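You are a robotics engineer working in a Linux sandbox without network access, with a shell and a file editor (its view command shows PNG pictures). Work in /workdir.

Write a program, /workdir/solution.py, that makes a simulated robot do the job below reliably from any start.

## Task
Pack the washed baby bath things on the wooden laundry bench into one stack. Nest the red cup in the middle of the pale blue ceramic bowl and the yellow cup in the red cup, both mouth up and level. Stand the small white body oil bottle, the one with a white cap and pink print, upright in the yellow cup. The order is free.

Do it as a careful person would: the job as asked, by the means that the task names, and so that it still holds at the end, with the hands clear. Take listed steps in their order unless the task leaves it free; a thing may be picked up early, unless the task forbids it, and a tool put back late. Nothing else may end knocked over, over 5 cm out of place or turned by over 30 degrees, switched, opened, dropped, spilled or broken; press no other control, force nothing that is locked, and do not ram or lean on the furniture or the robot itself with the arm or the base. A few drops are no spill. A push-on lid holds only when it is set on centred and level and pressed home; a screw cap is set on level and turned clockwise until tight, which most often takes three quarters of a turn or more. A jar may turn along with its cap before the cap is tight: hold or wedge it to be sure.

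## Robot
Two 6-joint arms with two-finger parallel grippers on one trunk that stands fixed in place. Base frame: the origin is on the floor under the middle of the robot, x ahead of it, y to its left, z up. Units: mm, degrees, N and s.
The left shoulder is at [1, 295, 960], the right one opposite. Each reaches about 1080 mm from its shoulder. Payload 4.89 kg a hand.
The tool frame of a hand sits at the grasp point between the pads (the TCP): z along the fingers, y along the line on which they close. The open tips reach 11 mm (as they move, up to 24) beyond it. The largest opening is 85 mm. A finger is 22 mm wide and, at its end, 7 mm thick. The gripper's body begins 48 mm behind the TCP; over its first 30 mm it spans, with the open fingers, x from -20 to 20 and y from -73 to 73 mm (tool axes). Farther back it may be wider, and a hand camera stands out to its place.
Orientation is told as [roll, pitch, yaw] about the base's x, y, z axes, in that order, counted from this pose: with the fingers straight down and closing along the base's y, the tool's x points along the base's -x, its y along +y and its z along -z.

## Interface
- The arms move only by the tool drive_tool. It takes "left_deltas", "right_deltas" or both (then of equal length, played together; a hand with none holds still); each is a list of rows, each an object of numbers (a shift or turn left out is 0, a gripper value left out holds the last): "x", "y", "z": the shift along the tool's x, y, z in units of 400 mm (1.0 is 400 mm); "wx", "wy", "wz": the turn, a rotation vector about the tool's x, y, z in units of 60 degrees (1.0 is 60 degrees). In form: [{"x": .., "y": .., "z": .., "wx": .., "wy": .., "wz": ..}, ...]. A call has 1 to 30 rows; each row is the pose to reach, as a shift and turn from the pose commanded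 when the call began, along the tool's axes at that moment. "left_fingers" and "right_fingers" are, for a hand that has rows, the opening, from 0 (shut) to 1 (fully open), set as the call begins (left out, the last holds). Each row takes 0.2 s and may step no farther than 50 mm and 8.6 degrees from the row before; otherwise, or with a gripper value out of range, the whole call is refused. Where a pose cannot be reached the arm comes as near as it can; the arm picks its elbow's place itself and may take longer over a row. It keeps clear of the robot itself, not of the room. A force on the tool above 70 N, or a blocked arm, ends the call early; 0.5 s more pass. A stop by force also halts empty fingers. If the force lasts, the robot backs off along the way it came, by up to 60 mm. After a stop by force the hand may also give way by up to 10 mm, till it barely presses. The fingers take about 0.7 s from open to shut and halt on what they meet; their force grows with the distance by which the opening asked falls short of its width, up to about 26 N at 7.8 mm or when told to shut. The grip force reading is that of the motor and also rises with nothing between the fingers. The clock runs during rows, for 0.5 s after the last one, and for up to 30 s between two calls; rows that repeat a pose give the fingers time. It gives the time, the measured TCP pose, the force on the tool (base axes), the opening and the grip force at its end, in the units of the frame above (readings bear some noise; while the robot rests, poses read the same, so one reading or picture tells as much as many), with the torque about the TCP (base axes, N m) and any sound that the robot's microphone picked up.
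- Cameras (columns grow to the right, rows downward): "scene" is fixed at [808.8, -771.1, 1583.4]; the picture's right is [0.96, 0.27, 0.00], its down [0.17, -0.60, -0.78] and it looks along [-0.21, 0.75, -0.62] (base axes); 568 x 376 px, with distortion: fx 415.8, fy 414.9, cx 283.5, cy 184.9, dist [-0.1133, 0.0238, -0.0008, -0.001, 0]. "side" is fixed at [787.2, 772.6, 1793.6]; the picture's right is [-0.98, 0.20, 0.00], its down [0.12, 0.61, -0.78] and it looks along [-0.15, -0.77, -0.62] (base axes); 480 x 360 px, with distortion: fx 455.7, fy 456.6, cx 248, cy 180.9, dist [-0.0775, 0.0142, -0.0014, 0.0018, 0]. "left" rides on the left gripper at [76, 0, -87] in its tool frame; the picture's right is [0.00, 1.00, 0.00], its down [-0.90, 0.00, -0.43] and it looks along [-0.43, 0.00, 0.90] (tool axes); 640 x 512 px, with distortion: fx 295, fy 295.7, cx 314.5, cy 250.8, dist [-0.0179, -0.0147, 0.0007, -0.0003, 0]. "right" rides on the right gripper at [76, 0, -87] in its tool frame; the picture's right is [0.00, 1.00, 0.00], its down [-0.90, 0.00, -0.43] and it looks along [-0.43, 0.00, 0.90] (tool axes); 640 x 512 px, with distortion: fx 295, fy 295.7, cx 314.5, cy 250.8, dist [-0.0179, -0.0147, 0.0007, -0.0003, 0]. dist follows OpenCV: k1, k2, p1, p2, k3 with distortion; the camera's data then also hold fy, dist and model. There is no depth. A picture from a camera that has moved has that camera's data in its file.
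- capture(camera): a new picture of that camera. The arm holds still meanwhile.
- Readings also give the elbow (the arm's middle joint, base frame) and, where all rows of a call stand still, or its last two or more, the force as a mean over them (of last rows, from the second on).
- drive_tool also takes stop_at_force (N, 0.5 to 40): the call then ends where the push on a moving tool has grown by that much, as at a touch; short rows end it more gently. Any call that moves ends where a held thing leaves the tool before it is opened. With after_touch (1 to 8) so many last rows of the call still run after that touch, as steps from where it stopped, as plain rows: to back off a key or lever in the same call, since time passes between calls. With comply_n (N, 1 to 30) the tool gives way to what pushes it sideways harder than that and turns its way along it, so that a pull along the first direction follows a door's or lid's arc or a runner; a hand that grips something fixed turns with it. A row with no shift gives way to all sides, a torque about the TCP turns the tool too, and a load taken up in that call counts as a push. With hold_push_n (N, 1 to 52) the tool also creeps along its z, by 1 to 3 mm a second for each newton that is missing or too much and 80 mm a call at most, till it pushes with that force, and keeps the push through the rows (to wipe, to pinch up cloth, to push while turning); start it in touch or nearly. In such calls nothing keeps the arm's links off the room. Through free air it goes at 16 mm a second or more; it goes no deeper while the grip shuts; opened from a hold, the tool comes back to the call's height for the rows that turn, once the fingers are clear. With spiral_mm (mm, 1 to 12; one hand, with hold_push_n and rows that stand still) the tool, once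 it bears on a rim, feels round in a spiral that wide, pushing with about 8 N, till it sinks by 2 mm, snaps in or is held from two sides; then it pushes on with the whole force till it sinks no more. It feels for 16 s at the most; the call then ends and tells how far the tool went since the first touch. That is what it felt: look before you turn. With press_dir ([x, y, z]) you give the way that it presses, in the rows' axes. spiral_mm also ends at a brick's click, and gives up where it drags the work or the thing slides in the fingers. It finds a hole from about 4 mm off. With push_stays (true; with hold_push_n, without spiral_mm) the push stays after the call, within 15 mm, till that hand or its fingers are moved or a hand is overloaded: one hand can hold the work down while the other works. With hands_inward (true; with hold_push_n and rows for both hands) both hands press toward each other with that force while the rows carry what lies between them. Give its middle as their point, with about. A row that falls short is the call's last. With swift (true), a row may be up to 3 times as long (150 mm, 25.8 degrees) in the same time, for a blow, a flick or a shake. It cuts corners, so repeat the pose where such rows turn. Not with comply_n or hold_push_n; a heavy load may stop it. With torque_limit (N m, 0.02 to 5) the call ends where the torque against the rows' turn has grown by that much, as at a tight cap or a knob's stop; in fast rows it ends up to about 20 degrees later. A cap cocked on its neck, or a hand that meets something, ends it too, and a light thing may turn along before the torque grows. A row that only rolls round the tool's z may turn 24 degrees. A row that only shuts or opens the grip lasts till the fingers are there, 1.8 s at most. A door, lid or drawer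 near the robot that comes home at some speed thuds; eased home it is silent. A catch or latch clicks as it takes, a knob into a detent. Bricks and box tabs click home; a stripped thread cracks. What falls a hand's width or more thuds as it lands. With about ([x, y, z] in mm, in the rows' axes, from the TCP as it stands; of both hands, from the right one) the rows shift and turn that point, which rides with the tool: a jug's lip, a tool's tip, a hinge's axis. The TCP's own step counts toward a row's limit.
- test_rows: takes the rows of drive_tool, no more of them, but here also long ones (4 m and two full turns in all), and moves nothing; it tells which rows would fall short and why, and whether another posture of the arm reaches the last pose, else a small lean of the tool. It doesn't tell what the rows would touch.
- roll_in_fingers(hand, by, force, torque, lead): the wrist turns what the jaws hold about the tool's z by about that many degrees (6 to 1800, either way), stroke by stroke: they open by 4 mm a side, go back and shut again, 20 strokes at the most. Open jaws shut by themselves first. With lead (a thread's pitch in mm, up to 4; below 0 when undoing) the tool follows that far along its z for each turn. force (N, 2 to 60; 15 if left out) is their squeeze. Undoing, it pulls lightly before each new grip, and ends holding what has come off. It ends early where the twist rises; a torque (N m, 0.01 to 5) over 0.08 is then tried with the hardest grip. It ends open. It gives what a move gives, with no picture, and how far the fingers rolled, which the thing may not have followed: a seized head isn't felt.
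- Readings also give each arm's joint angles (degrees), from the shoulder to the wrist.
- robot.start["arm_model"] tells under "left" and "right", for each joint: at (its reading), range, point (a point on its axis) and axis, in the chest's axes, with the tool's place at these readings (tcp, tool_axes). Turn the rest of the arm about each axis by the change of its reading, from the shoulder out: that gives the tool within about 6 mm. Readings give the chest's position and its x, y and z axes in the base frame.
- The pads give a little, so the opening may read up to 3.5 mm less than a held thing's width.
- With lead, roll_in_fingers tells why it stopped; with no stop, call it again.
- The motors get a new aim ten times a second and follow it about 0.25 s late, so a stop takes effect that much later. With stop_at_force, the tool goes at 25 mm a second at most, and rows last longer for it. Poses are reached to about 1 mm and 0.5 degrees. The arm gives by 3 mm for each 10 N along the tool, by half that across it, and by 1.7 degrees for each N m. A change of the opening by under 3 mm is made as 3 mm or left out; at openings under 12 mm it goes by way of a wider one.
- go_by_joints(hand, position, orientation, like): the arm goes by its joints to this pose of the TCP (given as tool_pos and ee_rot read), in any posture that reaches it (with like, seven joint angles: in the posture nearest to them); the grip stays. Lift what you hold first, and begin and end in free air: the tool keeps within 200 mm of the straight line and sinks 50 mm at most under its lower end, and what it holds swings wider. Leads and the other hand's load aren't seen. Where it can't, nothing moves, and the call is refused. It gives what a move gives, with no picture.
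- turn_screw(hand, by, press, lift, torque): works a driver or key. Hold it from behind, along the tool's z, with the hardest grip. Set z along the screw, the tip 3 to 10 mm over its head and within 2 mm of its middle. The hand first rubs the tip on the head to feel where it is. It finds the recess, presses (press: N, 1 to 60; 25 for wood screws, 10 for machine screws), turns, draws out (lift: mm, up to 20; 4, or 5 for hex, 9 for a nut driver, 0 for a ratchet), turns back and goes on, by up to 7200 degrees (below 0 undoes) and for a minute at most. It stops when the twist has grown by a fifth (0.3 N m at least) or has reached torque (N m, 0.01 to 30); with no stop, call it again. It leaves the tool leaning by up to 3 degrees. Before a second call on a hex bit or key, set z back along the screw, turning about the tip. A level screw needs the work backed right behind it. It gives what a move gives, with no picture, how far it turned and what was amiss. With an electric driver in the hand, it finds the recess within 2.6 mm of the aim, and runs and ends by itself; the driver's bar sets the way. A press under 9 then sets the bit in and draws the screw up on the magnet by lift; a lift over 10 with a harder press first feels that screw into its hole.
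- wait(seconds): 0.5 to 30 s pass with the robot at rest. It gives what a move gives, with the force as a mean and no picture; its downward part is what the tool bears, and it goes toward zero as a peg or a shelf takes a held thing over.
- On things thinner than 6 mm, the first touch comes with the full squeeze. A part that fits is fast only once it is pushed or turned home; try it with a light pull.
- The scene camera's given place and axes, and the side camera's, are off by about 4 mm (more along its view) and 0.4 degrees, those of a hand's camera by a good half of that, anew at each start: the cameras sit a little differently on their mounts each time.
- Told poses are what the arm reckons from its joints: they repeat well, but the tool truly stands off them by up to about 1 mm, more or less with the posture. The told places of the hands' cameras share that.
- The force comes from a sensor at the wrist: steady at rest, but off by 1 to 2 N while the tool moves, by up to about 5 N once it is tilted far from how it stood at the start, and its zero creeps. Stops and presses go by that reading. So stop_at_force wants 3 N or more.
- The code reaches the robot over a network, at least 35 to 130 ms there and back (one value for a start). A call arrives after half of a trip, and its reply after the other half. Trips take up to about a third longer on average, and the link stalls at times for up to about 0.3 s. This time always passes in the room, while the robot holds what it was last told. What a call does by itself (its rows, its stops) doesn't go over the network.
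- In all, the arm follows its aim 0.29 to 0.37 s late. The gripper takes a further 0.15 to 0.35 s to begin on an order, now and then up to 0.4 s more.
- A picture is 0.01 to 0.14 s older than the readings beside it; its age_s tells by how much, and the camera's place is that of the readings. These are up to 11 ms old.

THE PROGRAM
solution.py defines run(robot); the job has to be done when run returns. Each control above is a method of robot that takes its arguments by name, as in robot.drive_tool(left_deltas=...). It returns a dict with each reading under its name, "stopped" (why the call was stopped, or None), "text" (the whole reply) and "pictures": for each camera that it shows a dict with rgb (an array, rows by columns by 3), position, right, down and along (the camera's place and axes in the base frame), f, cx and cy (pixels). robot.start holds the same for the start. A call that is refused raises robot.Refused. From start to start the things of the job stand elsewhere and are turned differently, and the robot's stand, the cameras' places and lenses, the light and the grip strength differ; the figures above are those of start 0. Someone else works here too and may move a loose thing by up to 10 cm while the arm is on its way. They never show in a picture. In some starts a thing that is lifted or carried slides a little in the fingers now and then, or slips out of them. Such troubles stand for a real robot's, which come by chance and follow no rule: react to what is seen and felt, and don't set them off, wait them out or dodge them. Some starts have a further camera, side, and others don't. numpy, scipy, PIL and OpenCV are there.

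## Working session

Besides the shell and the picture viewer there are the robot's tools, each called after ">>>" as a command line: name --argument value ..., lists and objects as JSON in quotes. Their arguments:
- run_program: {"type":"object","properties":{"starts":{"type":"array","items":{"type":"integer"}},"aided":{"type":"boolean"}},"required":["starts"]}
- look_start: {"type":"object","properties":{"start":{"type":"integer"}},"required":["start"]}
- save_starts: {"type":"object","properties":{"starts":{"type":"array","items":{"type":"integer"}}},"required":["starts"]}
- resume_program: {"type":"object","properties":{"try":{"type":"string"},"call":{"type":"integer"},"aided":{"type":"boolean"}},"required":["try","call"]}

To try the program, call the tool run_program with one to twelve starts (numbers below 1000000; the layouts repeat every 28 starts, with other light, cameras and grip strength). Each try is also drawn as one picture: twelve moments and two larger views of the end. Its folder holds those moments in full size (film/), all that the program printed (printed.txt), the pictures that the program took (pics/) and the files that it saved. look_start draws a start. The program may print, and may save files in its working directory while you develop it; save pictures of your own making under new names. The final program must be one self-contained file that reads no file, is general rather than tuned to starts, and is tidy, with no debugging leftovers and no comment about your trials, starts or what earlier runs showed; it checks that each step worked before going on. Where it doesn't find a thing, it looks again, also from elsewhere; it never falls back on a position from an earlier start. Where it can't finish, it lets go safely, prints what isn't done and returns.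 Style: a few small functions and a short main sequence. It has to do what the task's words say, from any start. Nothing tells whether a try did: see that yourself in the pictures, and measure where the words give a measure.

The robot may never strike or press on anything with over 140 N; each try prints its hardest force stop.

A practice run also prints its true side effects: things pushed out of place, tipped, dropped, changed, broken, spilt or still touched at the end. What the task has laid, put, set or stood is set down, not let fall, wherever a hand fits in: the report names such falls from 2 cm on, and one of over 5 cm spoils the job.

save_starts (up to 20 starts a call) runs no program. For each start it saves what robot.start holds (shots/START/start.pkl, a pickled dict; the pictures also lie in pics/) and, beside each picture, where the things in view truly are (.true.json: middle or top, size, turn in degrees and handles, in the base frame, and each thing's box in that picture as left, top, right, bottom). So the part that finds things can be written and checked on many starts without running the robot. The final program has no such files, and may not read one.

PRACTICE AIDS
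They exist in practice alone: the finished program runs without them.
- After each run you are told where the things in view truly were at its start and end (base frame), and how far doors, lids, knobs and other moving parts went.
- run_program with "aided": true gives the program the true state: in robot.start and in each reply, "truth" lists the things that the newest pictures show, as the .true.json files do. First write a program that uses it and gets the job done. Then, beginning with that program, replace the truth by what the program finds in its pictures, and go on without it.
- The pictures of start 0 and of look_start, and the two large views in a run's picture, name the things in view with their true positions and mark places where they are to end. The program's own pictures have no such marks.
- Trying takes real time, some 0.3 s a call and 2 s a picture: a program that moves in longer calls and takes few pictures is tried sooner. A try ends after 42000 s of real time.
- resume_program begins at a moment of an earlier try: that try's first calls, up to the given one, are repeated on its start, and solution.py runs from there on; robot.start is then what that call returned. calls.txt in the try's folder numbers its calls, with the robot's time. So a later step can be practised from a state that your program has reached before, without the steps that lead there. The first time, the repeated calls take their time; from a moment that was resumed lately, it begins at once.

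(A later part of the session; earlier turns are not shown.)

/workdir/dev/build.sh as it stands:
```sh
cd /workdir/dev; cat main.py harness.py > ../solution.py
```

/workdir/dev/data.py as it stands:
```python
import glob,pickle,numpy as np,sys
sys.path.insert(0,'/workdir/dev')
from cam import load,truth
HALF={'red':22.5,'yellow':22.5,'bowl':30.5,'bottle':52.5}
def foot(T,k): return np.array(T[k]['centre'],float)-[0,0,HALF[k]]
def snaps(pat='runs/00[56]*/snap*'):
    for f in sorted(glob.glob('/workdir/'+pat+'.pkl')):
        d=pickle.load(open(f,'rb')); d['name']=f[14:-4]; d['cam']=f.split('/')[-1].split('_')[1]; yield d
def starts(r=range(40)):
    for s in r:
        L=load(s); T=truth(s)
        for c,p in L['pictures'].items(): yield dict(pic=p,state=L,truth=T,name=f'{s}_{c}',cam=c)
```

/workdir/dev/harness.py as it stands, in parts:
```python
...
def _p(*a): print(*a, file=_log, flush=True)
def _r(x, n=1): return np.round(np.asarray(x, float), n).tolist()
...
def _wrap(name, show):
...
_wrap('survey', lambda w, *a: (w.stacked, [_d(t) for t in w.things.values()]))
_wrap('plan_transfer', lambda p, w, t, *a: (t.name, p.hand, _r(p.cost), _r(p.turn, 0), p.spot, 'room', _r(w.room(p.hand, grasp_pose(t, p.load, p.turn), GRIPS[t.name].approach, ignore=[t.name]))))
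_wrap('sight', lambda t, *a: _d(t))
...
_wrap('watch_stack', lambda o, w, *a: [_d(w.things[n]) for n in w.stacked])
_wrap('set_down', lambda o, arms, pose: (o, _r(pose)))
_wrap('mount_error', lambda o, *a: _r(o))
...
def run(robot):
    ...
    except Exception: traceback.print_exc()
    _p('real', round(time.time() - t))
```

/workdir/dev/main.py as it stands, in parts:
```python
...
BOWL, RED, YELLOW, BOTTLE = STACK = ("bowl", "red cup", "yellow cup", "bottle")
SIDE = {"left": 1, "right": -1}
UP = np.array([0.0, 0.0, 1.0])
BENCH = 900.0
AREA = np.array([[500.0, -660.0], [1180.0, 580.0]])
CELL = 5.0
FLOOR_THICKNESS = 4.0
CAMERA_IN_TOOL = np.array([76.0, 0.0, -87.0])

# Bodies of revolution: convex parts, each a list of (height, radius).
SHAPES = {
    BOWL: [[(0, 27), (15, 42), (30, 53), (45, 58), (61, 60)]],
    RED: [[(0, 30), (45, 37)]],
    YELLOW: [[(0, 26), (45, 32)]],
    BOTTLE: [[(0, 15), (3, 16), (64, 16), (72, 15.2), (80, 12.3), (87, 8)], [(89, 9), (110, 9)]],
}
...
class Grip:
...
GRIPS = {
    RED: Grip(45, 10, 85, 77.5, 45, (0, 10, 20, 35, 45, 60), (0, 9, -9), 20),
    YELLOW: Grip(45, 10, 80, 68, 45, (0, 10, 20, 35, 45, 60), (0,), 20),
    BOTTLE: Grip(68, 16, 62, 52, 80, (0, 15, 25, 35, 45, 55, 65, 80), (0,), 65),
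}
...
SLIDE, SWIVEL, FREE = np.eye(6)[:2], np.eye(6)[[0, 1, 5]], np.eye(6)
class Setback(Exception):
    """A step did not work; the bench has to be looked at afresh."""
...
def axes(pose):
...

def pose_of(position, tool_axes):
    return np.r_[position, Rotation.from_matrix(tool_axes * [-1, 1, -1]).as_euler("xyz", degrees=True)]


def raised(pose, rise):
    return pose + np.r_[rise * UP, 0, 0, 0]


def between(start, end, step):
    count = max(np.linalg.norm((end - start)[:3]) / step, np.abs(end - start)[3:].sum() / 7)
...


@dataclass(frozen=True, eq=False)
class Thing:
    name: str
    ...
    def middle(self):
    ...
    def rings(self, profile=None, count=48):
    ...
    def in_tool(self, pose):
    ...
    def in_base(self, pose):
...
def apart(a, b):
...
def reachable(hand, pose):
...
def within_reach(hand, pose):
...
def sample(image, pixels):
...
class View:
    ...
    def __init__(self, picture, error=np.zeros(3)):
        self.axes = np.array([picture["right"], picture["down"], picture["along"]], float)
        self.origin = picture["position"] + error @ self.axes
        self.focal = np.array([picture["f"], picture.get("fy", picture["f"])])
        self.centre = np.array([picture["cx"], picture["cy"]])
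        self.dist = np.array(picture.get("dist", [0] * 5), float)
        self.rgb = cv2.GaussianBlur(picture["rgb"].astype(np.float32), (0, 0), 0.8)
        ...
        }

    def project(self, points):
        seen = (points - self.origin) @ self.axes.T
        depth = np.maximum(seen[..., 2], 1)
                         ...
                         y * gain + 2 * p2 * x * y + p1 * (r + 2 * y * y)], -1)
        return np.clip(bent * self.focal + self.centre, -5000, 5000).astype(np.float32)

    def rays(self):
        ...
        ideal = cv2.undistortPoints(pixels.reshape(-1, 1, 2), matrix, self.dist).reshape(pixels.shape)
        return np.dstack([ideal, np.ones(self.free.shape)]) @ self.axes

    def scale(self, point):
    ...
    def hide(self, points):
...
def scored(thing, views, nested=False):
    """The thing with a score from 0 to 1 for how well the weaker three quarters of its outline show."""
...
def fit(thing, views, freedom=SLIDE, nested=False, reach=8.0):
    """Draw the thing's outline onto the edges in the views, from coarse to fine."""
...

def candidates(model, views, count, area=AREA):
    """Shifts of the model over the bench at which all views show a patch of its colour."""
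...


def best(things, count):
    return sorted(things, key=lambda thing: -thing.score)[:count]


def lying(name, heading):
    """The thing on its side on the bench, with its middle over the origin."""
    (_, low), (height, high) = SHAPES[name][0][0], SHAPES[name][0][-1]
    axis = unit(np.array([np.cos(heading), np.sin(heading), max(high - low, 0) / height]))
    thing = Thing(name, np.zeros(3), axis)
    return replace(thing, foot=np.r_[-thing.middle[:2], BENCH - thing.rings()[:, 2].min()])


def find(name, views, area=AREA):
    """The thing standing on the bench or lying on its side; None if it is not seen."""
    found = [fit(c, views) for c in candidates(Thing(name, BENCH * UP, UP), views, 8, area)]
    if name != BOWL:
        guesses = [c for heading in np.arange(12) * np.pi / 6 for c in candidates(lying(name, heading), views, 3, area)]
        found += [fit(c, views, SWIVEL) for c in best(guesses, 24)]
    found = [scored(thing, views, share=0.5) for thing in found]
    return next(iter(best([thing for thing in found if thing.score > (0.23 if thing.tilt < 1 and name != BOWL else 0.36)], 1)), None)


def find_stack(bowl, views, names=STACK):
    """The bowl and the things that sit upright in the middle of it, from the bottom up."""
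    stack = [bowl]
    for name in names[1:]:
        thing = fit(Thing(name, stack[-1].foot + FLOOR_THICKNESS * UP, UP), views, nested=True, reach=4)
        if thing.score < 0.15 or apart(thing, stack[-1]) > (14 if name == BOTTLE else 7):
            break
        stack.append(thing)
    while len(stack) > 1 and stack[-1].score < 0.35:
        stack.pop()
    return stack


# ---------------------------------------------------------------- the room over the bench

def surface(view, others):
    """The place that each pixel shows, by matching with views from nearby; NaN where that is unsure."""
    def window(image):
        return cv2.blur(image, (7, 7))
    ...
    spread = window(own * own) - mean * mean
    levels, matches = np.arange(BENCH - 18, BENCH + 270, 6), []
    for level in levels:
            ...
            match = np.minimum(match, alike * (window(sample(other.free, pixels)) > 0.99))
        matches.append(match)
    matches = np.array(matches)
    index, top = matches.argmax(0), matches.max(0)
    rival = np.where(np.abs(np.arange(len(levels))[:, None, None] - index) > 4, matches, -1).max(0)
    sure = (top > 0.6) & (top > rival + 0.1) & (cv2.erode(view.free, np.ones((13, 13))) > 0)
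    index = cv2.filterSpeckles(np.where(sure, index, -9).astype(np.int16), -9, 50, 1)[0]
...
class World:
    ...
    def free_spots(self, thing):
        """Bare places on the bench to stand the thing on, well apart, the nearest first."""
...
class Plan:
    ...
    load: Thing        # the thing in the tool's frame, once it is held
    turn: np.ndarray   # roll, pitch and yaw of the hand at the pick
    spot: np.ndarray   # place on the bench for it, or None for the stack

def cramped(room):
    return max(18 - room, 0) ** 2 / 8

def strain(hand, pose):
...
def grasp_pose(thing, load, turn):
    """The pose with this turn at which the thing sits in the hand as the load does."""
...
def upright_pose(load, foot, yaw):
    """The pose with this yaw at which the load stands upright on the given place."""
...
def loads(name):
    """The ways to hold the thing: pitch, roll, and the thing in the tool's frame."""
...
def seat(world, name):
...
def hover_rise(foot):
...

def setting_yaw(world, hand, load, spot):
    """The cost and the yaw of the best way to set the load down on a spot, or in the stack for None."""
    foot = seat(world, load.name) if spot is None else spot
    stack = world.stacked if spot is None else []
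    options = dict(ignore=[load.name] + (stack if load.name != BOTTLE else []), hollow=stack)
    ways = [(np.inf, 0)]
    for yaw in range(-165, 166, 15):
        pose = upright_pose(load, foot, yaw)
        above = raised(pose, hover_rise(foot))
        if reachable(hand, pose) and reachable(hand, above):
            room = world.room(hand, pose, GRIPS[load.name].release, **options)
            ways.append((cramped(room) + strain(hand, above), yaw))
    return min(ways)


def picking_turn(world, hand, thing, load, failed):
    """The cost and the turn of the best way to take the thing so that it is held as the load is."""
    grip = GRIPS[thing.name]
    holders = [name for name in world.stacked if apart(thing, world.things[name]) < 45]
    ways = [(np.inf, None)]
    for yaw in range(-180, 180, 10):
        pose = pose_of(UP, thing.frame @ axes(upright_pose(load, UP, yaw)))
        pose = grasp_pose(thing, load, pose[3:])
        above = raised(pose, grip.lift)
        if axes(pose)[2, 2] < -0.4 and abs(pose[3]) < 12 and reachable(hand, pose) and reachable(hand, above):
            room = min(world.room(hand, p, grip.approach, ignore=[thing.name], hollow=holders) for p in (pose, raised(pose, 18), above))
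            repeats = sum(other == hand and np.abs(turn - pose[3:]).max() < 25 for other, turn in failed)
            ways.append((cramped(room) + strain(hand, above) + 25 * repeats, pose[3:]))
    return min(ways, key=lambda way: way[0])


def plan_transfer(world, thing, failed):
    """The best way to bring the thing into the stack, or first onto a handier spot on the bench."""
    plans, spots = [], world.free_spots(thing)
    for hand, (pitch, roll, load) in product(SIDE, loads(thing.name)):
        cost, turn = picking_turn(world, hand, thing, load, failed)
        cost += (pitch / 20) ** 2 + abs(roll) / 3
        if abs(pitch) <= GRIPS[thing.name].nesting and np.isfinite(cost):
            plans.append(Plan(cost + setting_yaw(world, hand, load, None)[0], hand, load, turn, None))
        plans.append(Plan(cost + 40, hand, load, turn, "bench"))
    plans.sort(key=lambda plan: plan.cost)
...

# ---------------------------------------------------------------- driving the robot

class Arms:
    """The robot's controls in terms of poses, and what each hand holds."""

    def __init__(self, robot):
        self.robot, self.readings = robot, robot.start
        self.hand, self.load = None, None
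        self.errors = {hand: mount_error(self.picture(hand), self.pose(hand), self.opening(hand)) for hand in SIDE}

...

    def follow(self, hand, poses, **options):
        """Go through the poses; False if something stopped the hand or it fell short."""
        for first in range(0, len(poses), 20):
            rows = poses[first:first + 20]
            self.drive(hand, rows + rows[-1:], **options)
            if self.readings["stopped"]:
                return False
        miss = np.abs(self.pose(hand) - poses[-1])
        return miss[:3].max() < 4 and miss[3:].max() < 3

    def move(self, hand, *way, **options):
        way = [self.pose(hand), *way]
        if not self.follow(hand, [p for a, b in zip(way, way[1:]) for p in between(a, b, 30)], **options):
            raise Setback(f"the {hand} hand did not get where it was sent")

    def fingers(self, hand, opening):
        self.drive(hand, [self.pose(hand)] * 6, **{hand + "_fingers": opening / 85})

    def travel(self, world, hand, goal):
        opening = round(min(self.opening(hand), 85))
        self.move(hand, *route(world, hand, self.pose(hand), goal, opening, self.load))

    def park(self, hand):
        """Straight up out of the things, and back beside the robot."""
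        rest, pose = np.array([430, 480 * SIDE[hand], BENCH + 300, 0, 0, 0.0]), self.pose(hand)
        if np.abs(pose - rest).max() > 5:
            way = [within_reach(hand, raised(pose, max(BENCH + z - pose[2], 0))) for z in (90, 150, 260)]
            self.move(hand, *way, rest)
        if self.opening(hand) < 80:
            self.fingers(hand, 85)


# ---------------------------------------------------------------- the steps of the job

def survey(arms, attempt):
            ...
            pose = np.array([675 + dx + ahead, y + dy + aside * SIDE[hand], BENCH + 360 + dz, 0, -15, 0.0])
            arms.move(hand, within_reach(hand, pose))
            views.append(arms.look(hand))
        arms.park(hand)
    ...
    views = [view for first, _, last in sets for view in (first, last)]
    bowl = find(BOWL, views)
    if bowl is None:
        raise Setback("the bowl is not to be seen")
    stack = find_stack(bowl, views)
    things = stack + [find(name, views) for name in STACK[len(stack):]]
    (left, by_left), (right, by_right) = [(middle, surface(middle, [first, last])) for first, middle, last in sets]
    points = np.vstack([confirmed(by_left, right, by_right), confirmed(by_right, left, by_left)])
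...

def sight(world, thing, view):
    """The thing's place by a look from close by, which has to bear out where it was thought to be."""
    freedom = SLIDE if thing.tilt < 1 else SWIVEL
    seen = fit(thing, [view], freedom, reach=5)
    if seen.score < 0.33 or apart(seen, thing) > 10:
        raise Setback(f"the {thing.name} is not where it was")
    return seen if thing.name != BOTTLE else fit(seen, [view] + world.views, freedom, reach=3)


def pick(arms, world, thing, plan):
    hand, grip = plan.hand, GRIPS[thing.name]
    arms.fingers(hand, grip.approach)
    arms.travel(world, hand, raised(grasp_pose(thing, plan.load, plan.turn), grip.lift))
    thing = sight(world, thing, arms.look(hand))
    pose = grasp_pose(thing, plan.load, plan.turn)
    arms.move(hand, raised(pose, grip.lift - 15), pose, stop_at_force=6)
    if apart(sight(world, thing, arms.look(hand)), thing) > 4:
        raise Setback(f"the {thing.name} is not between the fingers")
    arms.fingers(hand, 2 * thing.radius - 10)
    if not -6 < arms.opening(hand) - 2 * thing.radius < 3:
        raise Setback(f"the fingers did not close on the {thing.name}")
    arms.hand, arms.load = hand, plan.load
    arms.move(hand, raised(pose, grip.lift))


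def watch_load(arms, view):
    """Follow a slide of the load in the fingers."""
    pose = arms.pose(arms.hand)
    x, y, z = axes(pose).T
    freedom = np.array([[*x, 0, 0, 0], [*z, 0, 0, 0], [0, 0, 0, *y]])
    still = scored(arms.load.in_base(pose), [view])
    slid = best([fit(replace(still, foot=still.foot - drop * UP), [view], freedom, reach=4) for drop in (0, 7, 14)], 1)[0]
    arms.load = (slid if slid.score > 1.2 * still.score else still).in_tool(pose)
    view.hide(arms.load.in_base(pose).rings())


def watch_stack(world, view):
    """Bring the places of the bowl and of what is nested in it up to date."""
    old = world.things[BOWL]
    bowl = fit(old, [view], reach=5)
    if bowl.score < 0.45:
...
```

```bash
cd /workdir/dev; cp main.py main_v2.py; python - <<'E'
s=open('main.py').read()
def swap(start,end,new):
    global s
    a=s.index(start); b=s.index(end,a) if end else len(s); s=s[:a]+new+s[b:]
def rep(a,b):
    global s
    assert s.count(a)==1,(a,s.count(a)); s=s.replace(a,b)
rep("RED: Grip(45, 10,","RED: Grip(45, 12,"); rep("YELLOW: Grip(45, 10,","YELLOW: Grip(45, 12,")
swap("def pose_of","def raised",'''def turn_of(tool_axes):
    return Rotation.from_matrix(tool_axes * [-1, 1, -1]).as_euler("xyz", degrees=True)


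''')
swap("def between","@dataclass(frozen=True, eq=False)\nclass Thing",'''def path(way, step):
    """Poses along the way points, from the second on, no more than step and 7 degrees apart."""
    poses = []
    for start, end in zip(way, way[1:]):
        count = max(np.linalg.norm((end - start)[:3]) / step, np.abs(end - start)[3:].sum() / 7)
        poses += list(np.linspace(start, end, int(count) + 2)[1:])
    return poses


''')
swap("def candidates","# ---------------------------------------------------------------- the room",'''def best(things, count):
    return sorted(things, key=lambda thing: -thing.score)[:count]


def posed(name, tilt=0, heading=0, rise=0):
    """The thing with its middle over the origin and its lowest point so far above the bench."""
    thing = Thing(name, np.zeros(3), Rotation.from_euler("yz", [tilt, heading], degrees=True).apply(UP))
    return replace(thing, foot=np.r_[-thing.middle[:2], BENCH + rise - thing.rings()[:, 2].min()])


def around(thing, reach):
    return thing.middle[:2] + [[-reach, -reach], [reach, reach]]


def candidates(model, views, count, area=AREA):
    """Shifts of the model over the bench at which all views show a patch of its colour."""
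    grid = np.dstack(np.meshgrid(*[np.arange(a, b, 6.0) for a, b in area.T]))
    grid = np.dstack([grid, 0 * grid[..., 0]])
    h, r = model.height, model.radius
    if model.name == BOWL:
        core = model.rings([(h, 0.9 * r)], 9)
    else:
        core = model.rings([(0.15 * h, 0.6 * r), (0.6 * h, 0.6 * r), (0.9 * h, 0.3 * r)], 3)
    total, weight = 3 * np.log(0.15), 3
    for view in views:
        like = view.likeness[model.name]
        size = int(5 * r * view.scale(np.r_[area.mean(0), BENCH])) + 1
        patch = like * (1 - 0.55 * cv2.blur(like, (size, size)))
        for point in core:
            pixels = view.project(grid + point)
            free = sample(view.free, pixels)
            total, weight = total + free * np.log(sample(patch, pixels) + 0.15), weight + free
    merit = np.exp(total / weight)
    peaks = (merit == ndimage.maximum_filter(merit, 7)) & (merit > 0.28)
    return best([replace(model, foot=model.foot + shift, score=m) for shift, m in zip(grid[peaks], merit[peaks])], count)


def search(models, views, freedom, handicap=0.0, area=AREA):
    """Fits that start from the likeliest places of the models; the handicap comes off their scores."""
    guesses = [guess for model in models for guess in candidates(model, views, max(20 // len(models), 2), area)]
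    return [replace(thing, score=thing.score - handicap) for thing in (fit(g, views, freedom) for g in best(guesses, 24))]


def find(name, views, bowl):
    """The thing standing or lying on the bench, or askew in the bowl; None if it is not seen."""
    (_, low), (height, high) = SHAPES[name][0][0], SHAPES[name][0][-1]
    on_side = 90 - np.degrees(max(high - low, 0) / height)
    found = search([posed(name)], views, SLIDE)
    found += search([posed(name, on_side, heading) for heading in range(0, 360, 30)], views, SWIVEL, 0.09)
    if not any(thing.score > 0.65 and apart(thing, bowl) > 70 for thing in found):
        askew = [posed(name, *how) for how in product((20, 50, 85), range(0, 360, 45), (6, 30, 55))]
        found += search(askew, views, FREE, 0.1, around(bowl, 70))
    return next((thing for thing in best(found, 1) if thing.score > 0.42), None)


def find_bowl(views, area=AREA):
    found = best(search([posed(BOWL)], views, SLIDE, area=area), 1)
    if not found or found[0].score < 0.58:
        raise Setback("the bowl is not to be seen")
    return found[0]


def find_stack(bowl, views, names=STACK):
    """The bowl and the things that sit level in the middle of it, from the bottom up."""
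    stack = [bowl]
    for name in names[1:]:
        thing = fit(Thing(name, stack[-1].foot + FLOOR_THICKNESS * UP, UP), views, nested=True, reach=4)
        if thing.score < 0.12 or apart(thing, stack[-1]) > (14 if name == BOTTLE else 7):
            break
        stack.append(thing)
    while len(stack) > 1 and (stack[-1].score < 0.5 or fit(stack[-1], views, FREE, nested=True, reach=2).tilt > 14):
        stack.pop()
    return stack


''')
rep('''        matches.append(match)
    matches = np.array(matches)
    index, top = matches.argmax(0), matches.max(0)
    rival = np.where(np.abs(np.arange(len(levels))[:, None, None] - index) > 4, matches, -1).max(0)
    sure = (top > 0.6) & (top > rival + 0.1) &''','''        matches.append(np.uint8(100 * np.clip(match, 0, 1)))
    index, top = np.argmax(matches, 0), np.max(matches, 0)
    rival = np.max([match * (np.abs(index - i) > 4) for i, match in enumerate(matches)], 0)
    sure = (top > 60) & (top > rival + 10) &''')
rep('''        self.origin = picture["position"] + error @ self.axes''','''        self.origin = np.float32(picture["position"] + error @ self.axes)''')
rep('''np.array([picture["right"], picture["down"], picture["along"]], float)''','''np.float32([picture["right"], picture["down"], picture["along"]])''')
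rep('''np.array([picture["f"], picture.get("fy", picture["f"])])''','''np.float32([picture["f"], picture.get("fy", picture["f"])])''')
rep('''np.array([picture["cx"], picture["cy"]])''','''np.float32([picture["cx"], picture["cy"]])''')
rep('''np.array(picture.get("dist", [0] * 5), float)''','''np.float32(picture.get("dist", [0] * 5))''')
rep("seen = (points - self.origin) @ self.axes.T","seen = np.float32(points - self.origin) @ self.axes.T")
rep("-5000, 5000).astype(np.float32)","-5000, 5000)")
rep("np.dstack([ideal, np.ones(self.free.shape)]) @ self.axes","np.dstack([ideal, np.ones_like(self.free)]) @ self.axes")
rep("levels, matches = np.arange(BENCH - 18, BENCH + 270, 6), []","levels, matches = np.arange(BENCH - 18, BENCH + 270, 6, np.float32), []")
rep('''    turn: np.ndarray   # roll, pitch and yaw of the hand at the pick
''','''    pose: np.ndarray   # of the hand at the pick
''')
swap("def setting_yaw","# ---------------------------------------------------------------- driving",'''def setting_yaw(world, hand, load, spot):
    """The cost and the yaw of the best way to set the load down on a spot, or in the stack for None."""
    foot = seat(world, load.name) if spot is None else spot
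    stack = world.stacked if spot is None else []
    options = dict(ignore=[load.name] + (stack if load.name != BOTTLE else []), hollow=stack)
    ways = [(np.inf, 0)]
    for yaw in range(-165, 166, 15):
        pose = upright_pose(load, foot, yaw)
        above = raised(pose, hover_rise(foot))
        if reachable(hand, pose) and reachable(hand, above):
            room = world.room(hand, pose, GRIPS[load.name].release, **options)
            ways.append((cramped(room) + strain(hand, above), yaw))
    return min(ways)


def picking_pose(world, hand, thing, load, tried):
    """The cost and the pose of the best way to take the thing so that it is held as the load is."""
    grip, ways = GRIPS[thing.name], [(np.inf, None)]
    for yaw in range(-180, 180, 10):
        tool = thing.frame @ axes(upright_pose(load, UP, yaw))
        if tool[2, 2] > -0.4 or abs(tool[2, 1]) > 0.3:
            continue
        pose = grasp_pose(thing, load, turn_of(tool))
        way = [raised(pose, rise) for rise in (0, 18, grip.lift)]
        if all(reachable(hand, p) for p in way):
            room = min(world.room(hand, p, grip.approach, ignore=[thing.name], hollow=world.stacked) for p in way)
            repeats = sum(old.hand == hand and np.abs(old.pose - pose).max() < 25 for old in tried)
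            ways.append((cramped(room) + strain(hand, way[-1]) + 15 * repeats, pose))
    return min(ways, key=lambda way: way[0])


def plan_transfer(world, thing, tried):
    """The best way to bring the thing into the stack, or first onto a handier spot on the bench."""
    picks, plans = [], []
    for hand, (pitch, roll, load) in product(SIDE, loads(thing.name)):
        cost, pose = picking_pose(world, hand, thing, load, tried)
        if pose is not None:
            picks.append(Plan(cost + (pitch / 20) ** 2 + abs(roll) / 3, hand, load, pose, None))
            if abs(pitch) <= GRIPS[thing.name].nesting:
                plans.append(replace(picks[-1], cost=picks[-1].cost + setting_yaw(world, hand, load, None)[0]))
    spots = [spot for spot in world.free_spots(thing) if thing.tilt > 10 or np.linalg.norm(spot - thing.foot) > 80]
    for (i, spot), pick in product(enumerate(spots), sorted(picks, key=lambda plan: plan.cost)):
        cost = pick.cost + DETOUR + i
        if all(cost < plan.cost for plan in plans):
            plans.append(replace(pick, cost=cost + setting_yaw(world, pick.hand, pick.load, spot)[0], spot=spot))
    if not any(np.isfinite(plan.cost) for plan in plans):
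        raise Setback(f"there is no room to take the {thing.name}")
    return min(plans, key=lambda plan: plan.cost)


def route(world, hand, start, goal, opening, load):
    """Poses that lead to the goal, as low over the bench as leaves good room."""
    margin, options = (50, {}) if load is None else (25, dict(ignore=[load.name], wider=60))
    routes = []
    for level in np.arange(BENCH + (170 if load is None else 90), BENCH + 340, 20):
        way = [start] + [raised(p, max(level - p[2], 0)) for p in (start, goal)] + [goal]
        poses = [within_reach(hand, pose) for pose in path(way, 28)]
        lack = np.array([max(margin - world.room(hand, p, opening, load, **options), 0) for p in poses])
        routes.append(((lack**2).sum() + 2 * level, poses))
    return min(routes, key=lambda route: route[0])[1]


''')
rep('''    return max(18 - room, 0) ** 2 / 8''','''    return max(18 - room, 0) ** 2 / 8 if room > -5 else np.inf''')
rep("FLOOR_THICKNESS = 4.0\n","FLOOR_THICKNESS = 4.0\nDETOUR = 40.0\nATTEMPTS = 12\n")
rep("self.hand, self.load = None, None\n","self.hand, self.load, self.origin = None, None, None\n")
rep("in terms of poses, and what each hand holds.","in terms of poses; which hand holds what load, and where it took it.")
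swap("    def follow(","# ---------------------------------------------------------------- the steps",'''    def follow(self, hand, poses, **options):
        """Go through the poses; False if something stopped the hand or it fell short."""
        for first in range(0, len(poses), 28):
            rows = poses[first:first + 28]
            self.drive(hand, rows + rows[-1:], **options)
            miss = np.abs(self.pose(hand) - rows[-1])
            if self.readings["stopped"] or miss[:3].max() > 4 or miss[3:].max() > 3:
                return False
        return True

    def move(self, hand, *way, **options):
        poses = [within_reach(hand, pose) for pose in path([self.pose(hand), *way], 30)]
        if not self.follow(hand, poses, **options):
            raise Setback(f"the {hand} hand did not get where it was sent")

    def fingers(self, hand, opening):
        self.drive(hand, [self.pose(hand)] * 6, **{hand + "_fingers": opening / 85})

    def travel(self, world, hand, goal):
        self.move(hand, *route(world, hand, self.pose(hand), goal, round(min(self.opening(hand), 85)), self.load))

    def park(self, hand):
        """Let go of anything, rise straight out of the things, and go back beside the robot."""
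        if self.readings[hand + "_finger_force"] > 3:
            self.fingers(hand, min(self.opening(hand) + 10, 85))
        rest, pose = np.array([430, 480 * SIDE[hand], BENCH + 300, 0, 0, 0.0]), self.pose(hand)
        if np.abs(pose - rest).max() > 5:
            self.move(hand, raised(pose, max(BENCH + 260 - pose[2], 0)), rest)
        if self.opening(hand) < 84:
            self.fingers(hand, 85)


''')
rep("            arms.move(hand, within_reach(hand, pose))\n","            arms.move(hand, pose)\n")
rep('''    bowl = find(BOWL, views)
    if bowl is None:
        raise Setback("the bowl is not to be seen")
    stack = find_stack(bowl, views)
    things = stack + [find(name, views) for name in STACK[len(stack):]]
''','''    stack = find_stack(find_bowl(views), views)
    things = stack + [find(name, views, stack[0]) for name in STACK[len(stack):]]
''')
swap("def sight(",None,'''def sight(world, thing, view):
    """The thing's place by a look from close by, which has to bear out where it was thought to be."""
    freedom = SLIDE if thing.tilt < 1 else SWIVEL
    seen = fit(thing, [view], freedom, reach=5)
    if seen.score < (0.53 if thing.name == BOTTLE else 0.35) or apart(seen, thing) > 14:
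        raise Setback(f"the {thing.name} is not where it was")
    return fit(seen, [view] + world.views, freedom, reach=3) if thing.name == BOTTLE else seen


def pick(arms, world, thing, plan):
    hand, grip = plan.hand, GRIPS[thing.name]
    arms.fingers(hand, grip.approach)
    arms.travel(world, hand, raised(plan.pose, grip.lift))
    thing = sight(world, thing, arms.look(hand))
    pose = grasp_pose(thing, plan.load, plan.pose[3:])
    arms.move(hand, raised(pose, grip.lift - 15), pose, stop_at_force=6)
    if apart(sight(world, thing, arms.look(hand)), thing) > 5:
        raise Setback(f"the {thing.name} is not between the fingers")
    arms.fingers(hand, 2 * thing.radius - 10)
    if not -6 < arms.opening(hand) - 2 * thing.radius < 3:
        raise Setback(f"the fingers did not close on the {thing.name}")
    arms.hand, arms.load, arms.origin = hand, plan.load, pose
    arms.move(hand, raised(pose, grip.lift))


def watch_load(arms, view):
    """Follow a slide of the load in the fingers, and mask the load in the view."""
    pose = arms.pose(arms.hand)
    x, y, z = axes(pose).T
    freedom = np.array([[*x, 0, 0, 0], [*z, 0, 0, 0], [0, 0, 0, *y]])
    still = scored(arms.load.in_base(pose), [view])
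    slid = best([fit(replace(still, foot=still.foot + rise * UP), [view], freedom, reach=4) for rise in (7, 0, -7, -14)], 1)[0]
    if slid.score > max(1.25 * still.score, 0.3):
        arms.load = slid.in_tool(pose)
    view.hide(arms.load.in_base(pose).rings())


def watch_stack(world, view):
    """Bring the places of the bowl and of what is nested in it up to date."""
    bowl = fit(world.things[BOWL], [view], reach=5)
    if bowl.score < 0.62:
        bowl = find_bowl([view], around(bowl, 130))
    stack = find_stack(bowl, [view], world.stacked)
    world.things.update({thing.name: thing for thing in stack})
    if len(stack) < len(world.stacked):
        raise Setback(f"the {STACK[len(stack)]} is not seated in the {stack[-1].name}")


def lower(arms, pose):
    """Lower the load gently towards the pose; how far above it the load came to bear, or None."""
    start = arms.pose(arms.hand)
    rows = path([start, raised(pose, start[2] - pose[2]), raised(pose, 20)], 10) + path([raised(pose, 20), raised(pose, -10)], 2)
    arms.follow(arms.hand, rows, stop_at_force=4)
    return arms.pose(arms.hand)[2] - pose[2] if arms.readings["stopped"] else None


def release(arms):
    grip, arms.load = GRIPS[arms.load.name], None
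    arms.fingers(arms.hand, grip.release)
    arms.move(arms.hand, raised(arms.pose(arms.hand), 80))


def place(arms, world, spot):
    """Carry the load over the stack, or over a spot on the bench, aim by sight and set it down."""
    hand, name = arms.hand, arms.load.name
    foot, yaw = seat(world, name) if spot is None else spot, None
    for _ in range(6):
        if yaw is None:
            cost, yaw = setting_yaw(world, hand, arms.load, spot)
            if not np.isfinite(cost):
                raise Setback(f"there is no room to set the {name} down")
        aim = upright_pose(arms.load, foot, yaw)
        arms.travel(world, hand, raised(aim, hover_rise(foot)))
        view = arms.look(hand)
        watch_load(arms, view)
        if spot is None:
            watch_stack(world, view)
            foot = seat(world, name)
        pose = upright_pose(arms.load, foot, yaw)
        shift = np.abs(pose - aim).max()
        if shift > 15:
            yaw = None
        elif shift < 4:
            gap = lower(arms, pose)
            if gap is not None and gap < 19:
                return release(arms)
            arms.move(hand, raised(pose, hover_rise(foot)))
    raise Setback(f"the {name} would not go into its place")


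def stack_next(arms, world, tried):
    """Add the next thing to the stack; False if it only got as far as a handier spot."""
    name = STACK[len(world.stacked)]
    if name not in world.things:
        raise Setback(f"the {name} is not to be seen")
    plan = plan_transfer(world, world.things[name], tried)
    tried.append(plan)
    arms.park("left" if plan.hand == "right" else "right")
    pick(arms, world, world.things[name], plan)
    place(arms, world, plan.spot)
    if plan.spot is None:
        world.stacked.append(name)
        watch_stack(world, arms.look(plan.hand))
    return plan.spot is None


def withdraw(arms, world):
    """Put whatever is still held back where it was taken, and take both hands away."""
    if arms.load is not None:
        arms.travel(world, arms.hand, raised(arms.origin, GRIPS[arms.load.name].lift))
        lower(arms, arms.origin)
        release(arms)
    for hand in SIDE:
        arms.park(hand)


def run(robot):
    arms, world, tried = Arms(robot), None, []
    for attempt in range(ATTEMPTS + 2):
        try:
            withdraw(arms, world)
            if attempt >= ATTEMPTS:
                break
            world = survey(arms, attempt)
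            if len(world.stacked) == len(STACK):
                print("The stack is complete.")
                return
            while len(world.stacked) < len(STACK) and stack_next(arms, world, tried):
                pass
        except (Setback, robot.Refused) as trouble:
            print(f"Looking again: {trouble}.")
    print("Not done, or not seen to be in place:", ", ".join(STACK[len(world.stacked) if world else 1:] or STACK[-1:]))
''')
open('main.py','w').write(s)
h=open('harness.py').read()
h=h.replace("_r(p.turn, 0), p.spot, 'room', _r(w.room(p.hand, grasp_pose(t, p.load, p.turn),","_r(p.pose, 0), p.spot, 'room', _r(w.room(p.hand, p.pose,").replace("ignore=[t.name]))))","ignore=[t.name], hollow=w.stacked))))")
h=h.replace("_wrap('set_down', lambda o, arms, pose: (o, _r(pose)))","_wrap('lower', lambda o, arms, pose: (o, _r(pose)))")
h=h.replace("    _p('real', round(time.time() - t))","    import resource; _p('real', round(time.time() - t), 'MB', resource.getrusage(0).ru_maxrss // 1024)")
open('harness.py','w').write(h)
E
cat > t16.py <<'E'
from sets import *
import time,resource,sys
for a in sys.argv[1:]:
    run,k=a.split(':'); V=[view(run,i) for i in surveys(run)[int(k)]]
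    class A:
        def __init__(s): s.V=list(V)
        def move(s,*a): pass
        def park(s,*a): pass
        def look(s,h): return s.V.pop(0)
    t=time.time(); W=S.survey(A(),0); t1=time.time()
    print(a,W.stacked,[(n,np.round(x.middle).tolist(),round(x.tilt),round(float(x.score),2)) for n,x in W.things.items()],round(t1-t,1),resource.getrusage(0).ru_maxrss//1024)
    for n in S.STACK[len(W.stacked):]:
        t=time.time()
        try: p=S.plan_transfer(W,W.things[n],[])
        except (S.Setback,KeyError) as e: print('  ',e); break
        print('  ',n,p.hand,round(p.cost,1),np.round(p.pose),p.spot,round(W.room(p.hand,p.pose,S.GRIPS[n].approach,ignore=[n],hollow=W.stacked),1),round(time.time()-t,1))
        W.things[n]=S.Thing(n,S.seat(W,n),S.UP); W.stacked.append(n)
E
python t16.py 010_start116:0 010_start114:1 010_start118:0 010_start119:2 010_start115:0
```

```text
010_start116:0 ['bowl'] [('bowl', [654.0, 48.0, 930.0], 0, 0.93), ('red cup', [871.0, 48.0, 922.0], 0, 0.69), ('yellow cup', [607.0, -219.0, 922.0], 0, 0.86), ('bottle', [796.0, 54.0, 955.0], 0, 0.52)] 11.4 408
   red cup left 17.8 [871.  48. 945.  -9.  10.  50.] None 10.9 0.9
   yellow cup right 0.0 [ 607. -219.  951.    0.    0.   10.] None 42.1 0.8
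   bottle left 5.5 [796.  54. 976.   0.   0. -20.] None 50.9 0.8
010_start114:1 ['bowl'] [('bowl', [693.0, 58.0, 930.0], 0, 0.92), ('red cup', [851.0, -17.0, 922.0], 0, 0.88), ('yellow cup', [660.0, -164.0, 922.0], 0, 0.62), ('bottle', [899.0, -54.0, 955.0], 0, 0.51)] 12.3 480
   red cup right 2.3 [850. -17. 948.   0. -20.   0.] None 19.5 1.1
   yellow cup right 0.3 [ 659. -164.  951.   -0.  -10.   10.] None 40.3 0.8
   bottle right 10.6 [896. -55. 975.   0. -25.  20.] None 37.9 0.5
010_start118:0 ['bowl'] [('bowl', [819.0, -65.0, 930.0], 0, 0.95), ('red cup', [812.0, 60.0, 922.0], 0, 0.87), ('yellow cup', [644.0, -56.0, 922.0], 0, 0.77), ('bottle', [1008.0, -18.0, 955.0], 0, 0.73)] 9.9 497
   red cup right 2.8 [812.  59. 948.   0. -20.  60.] None 18.5 1.2
   yellow cup right 1.0 [642. -57. 951.  -0. -20.  20.] None 38.8 0.8
   bottle right 27.2 [1004.  -21.  974.    0.  -45.   40.] None 10.7 0.3
010_start119:2 ['bowl', 'red cup', 'yellow cup'] [('bowl', [678.0, 26.0, 930.0], 0, 0.95), ('red cup', [677.0, 26.0, 926.0], 0, 0.45), ('yellow cup', [678.0, 26.0, 930.0], 0, 0.9), ('bottle', [880.0, -10.0, 916.0], 90, 0.84)] 6.8 497
   bottle right 37.2 [865. -16. 923.  -0. -25.  22.] None 5.5 0.2
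010_start115:0 ['bowl'] [('bowl', [708.0, 67.0, 930.0], 0, 0.97), ('red cup', [863.0, 109.0, 922.0], 0, 0.84), ('yellow cup', [661.0, -327.0, 922.0], 0, 0.94), ('bottle', [1023.0, 64.0, 955.0], 0, 0.76)] 9.7 497
   red cup left 5.4 [863. 109. 948.   0. -10.  60.] None 20.6 1.0
   yellow cup right 0.4 [ 660. -327.  951.    0.  -10.    0.] None 40.3 0.6
   bottle left 16.9 [1018.   66.  974.    0.  -45.  -20.] None 18.9 0.3
```

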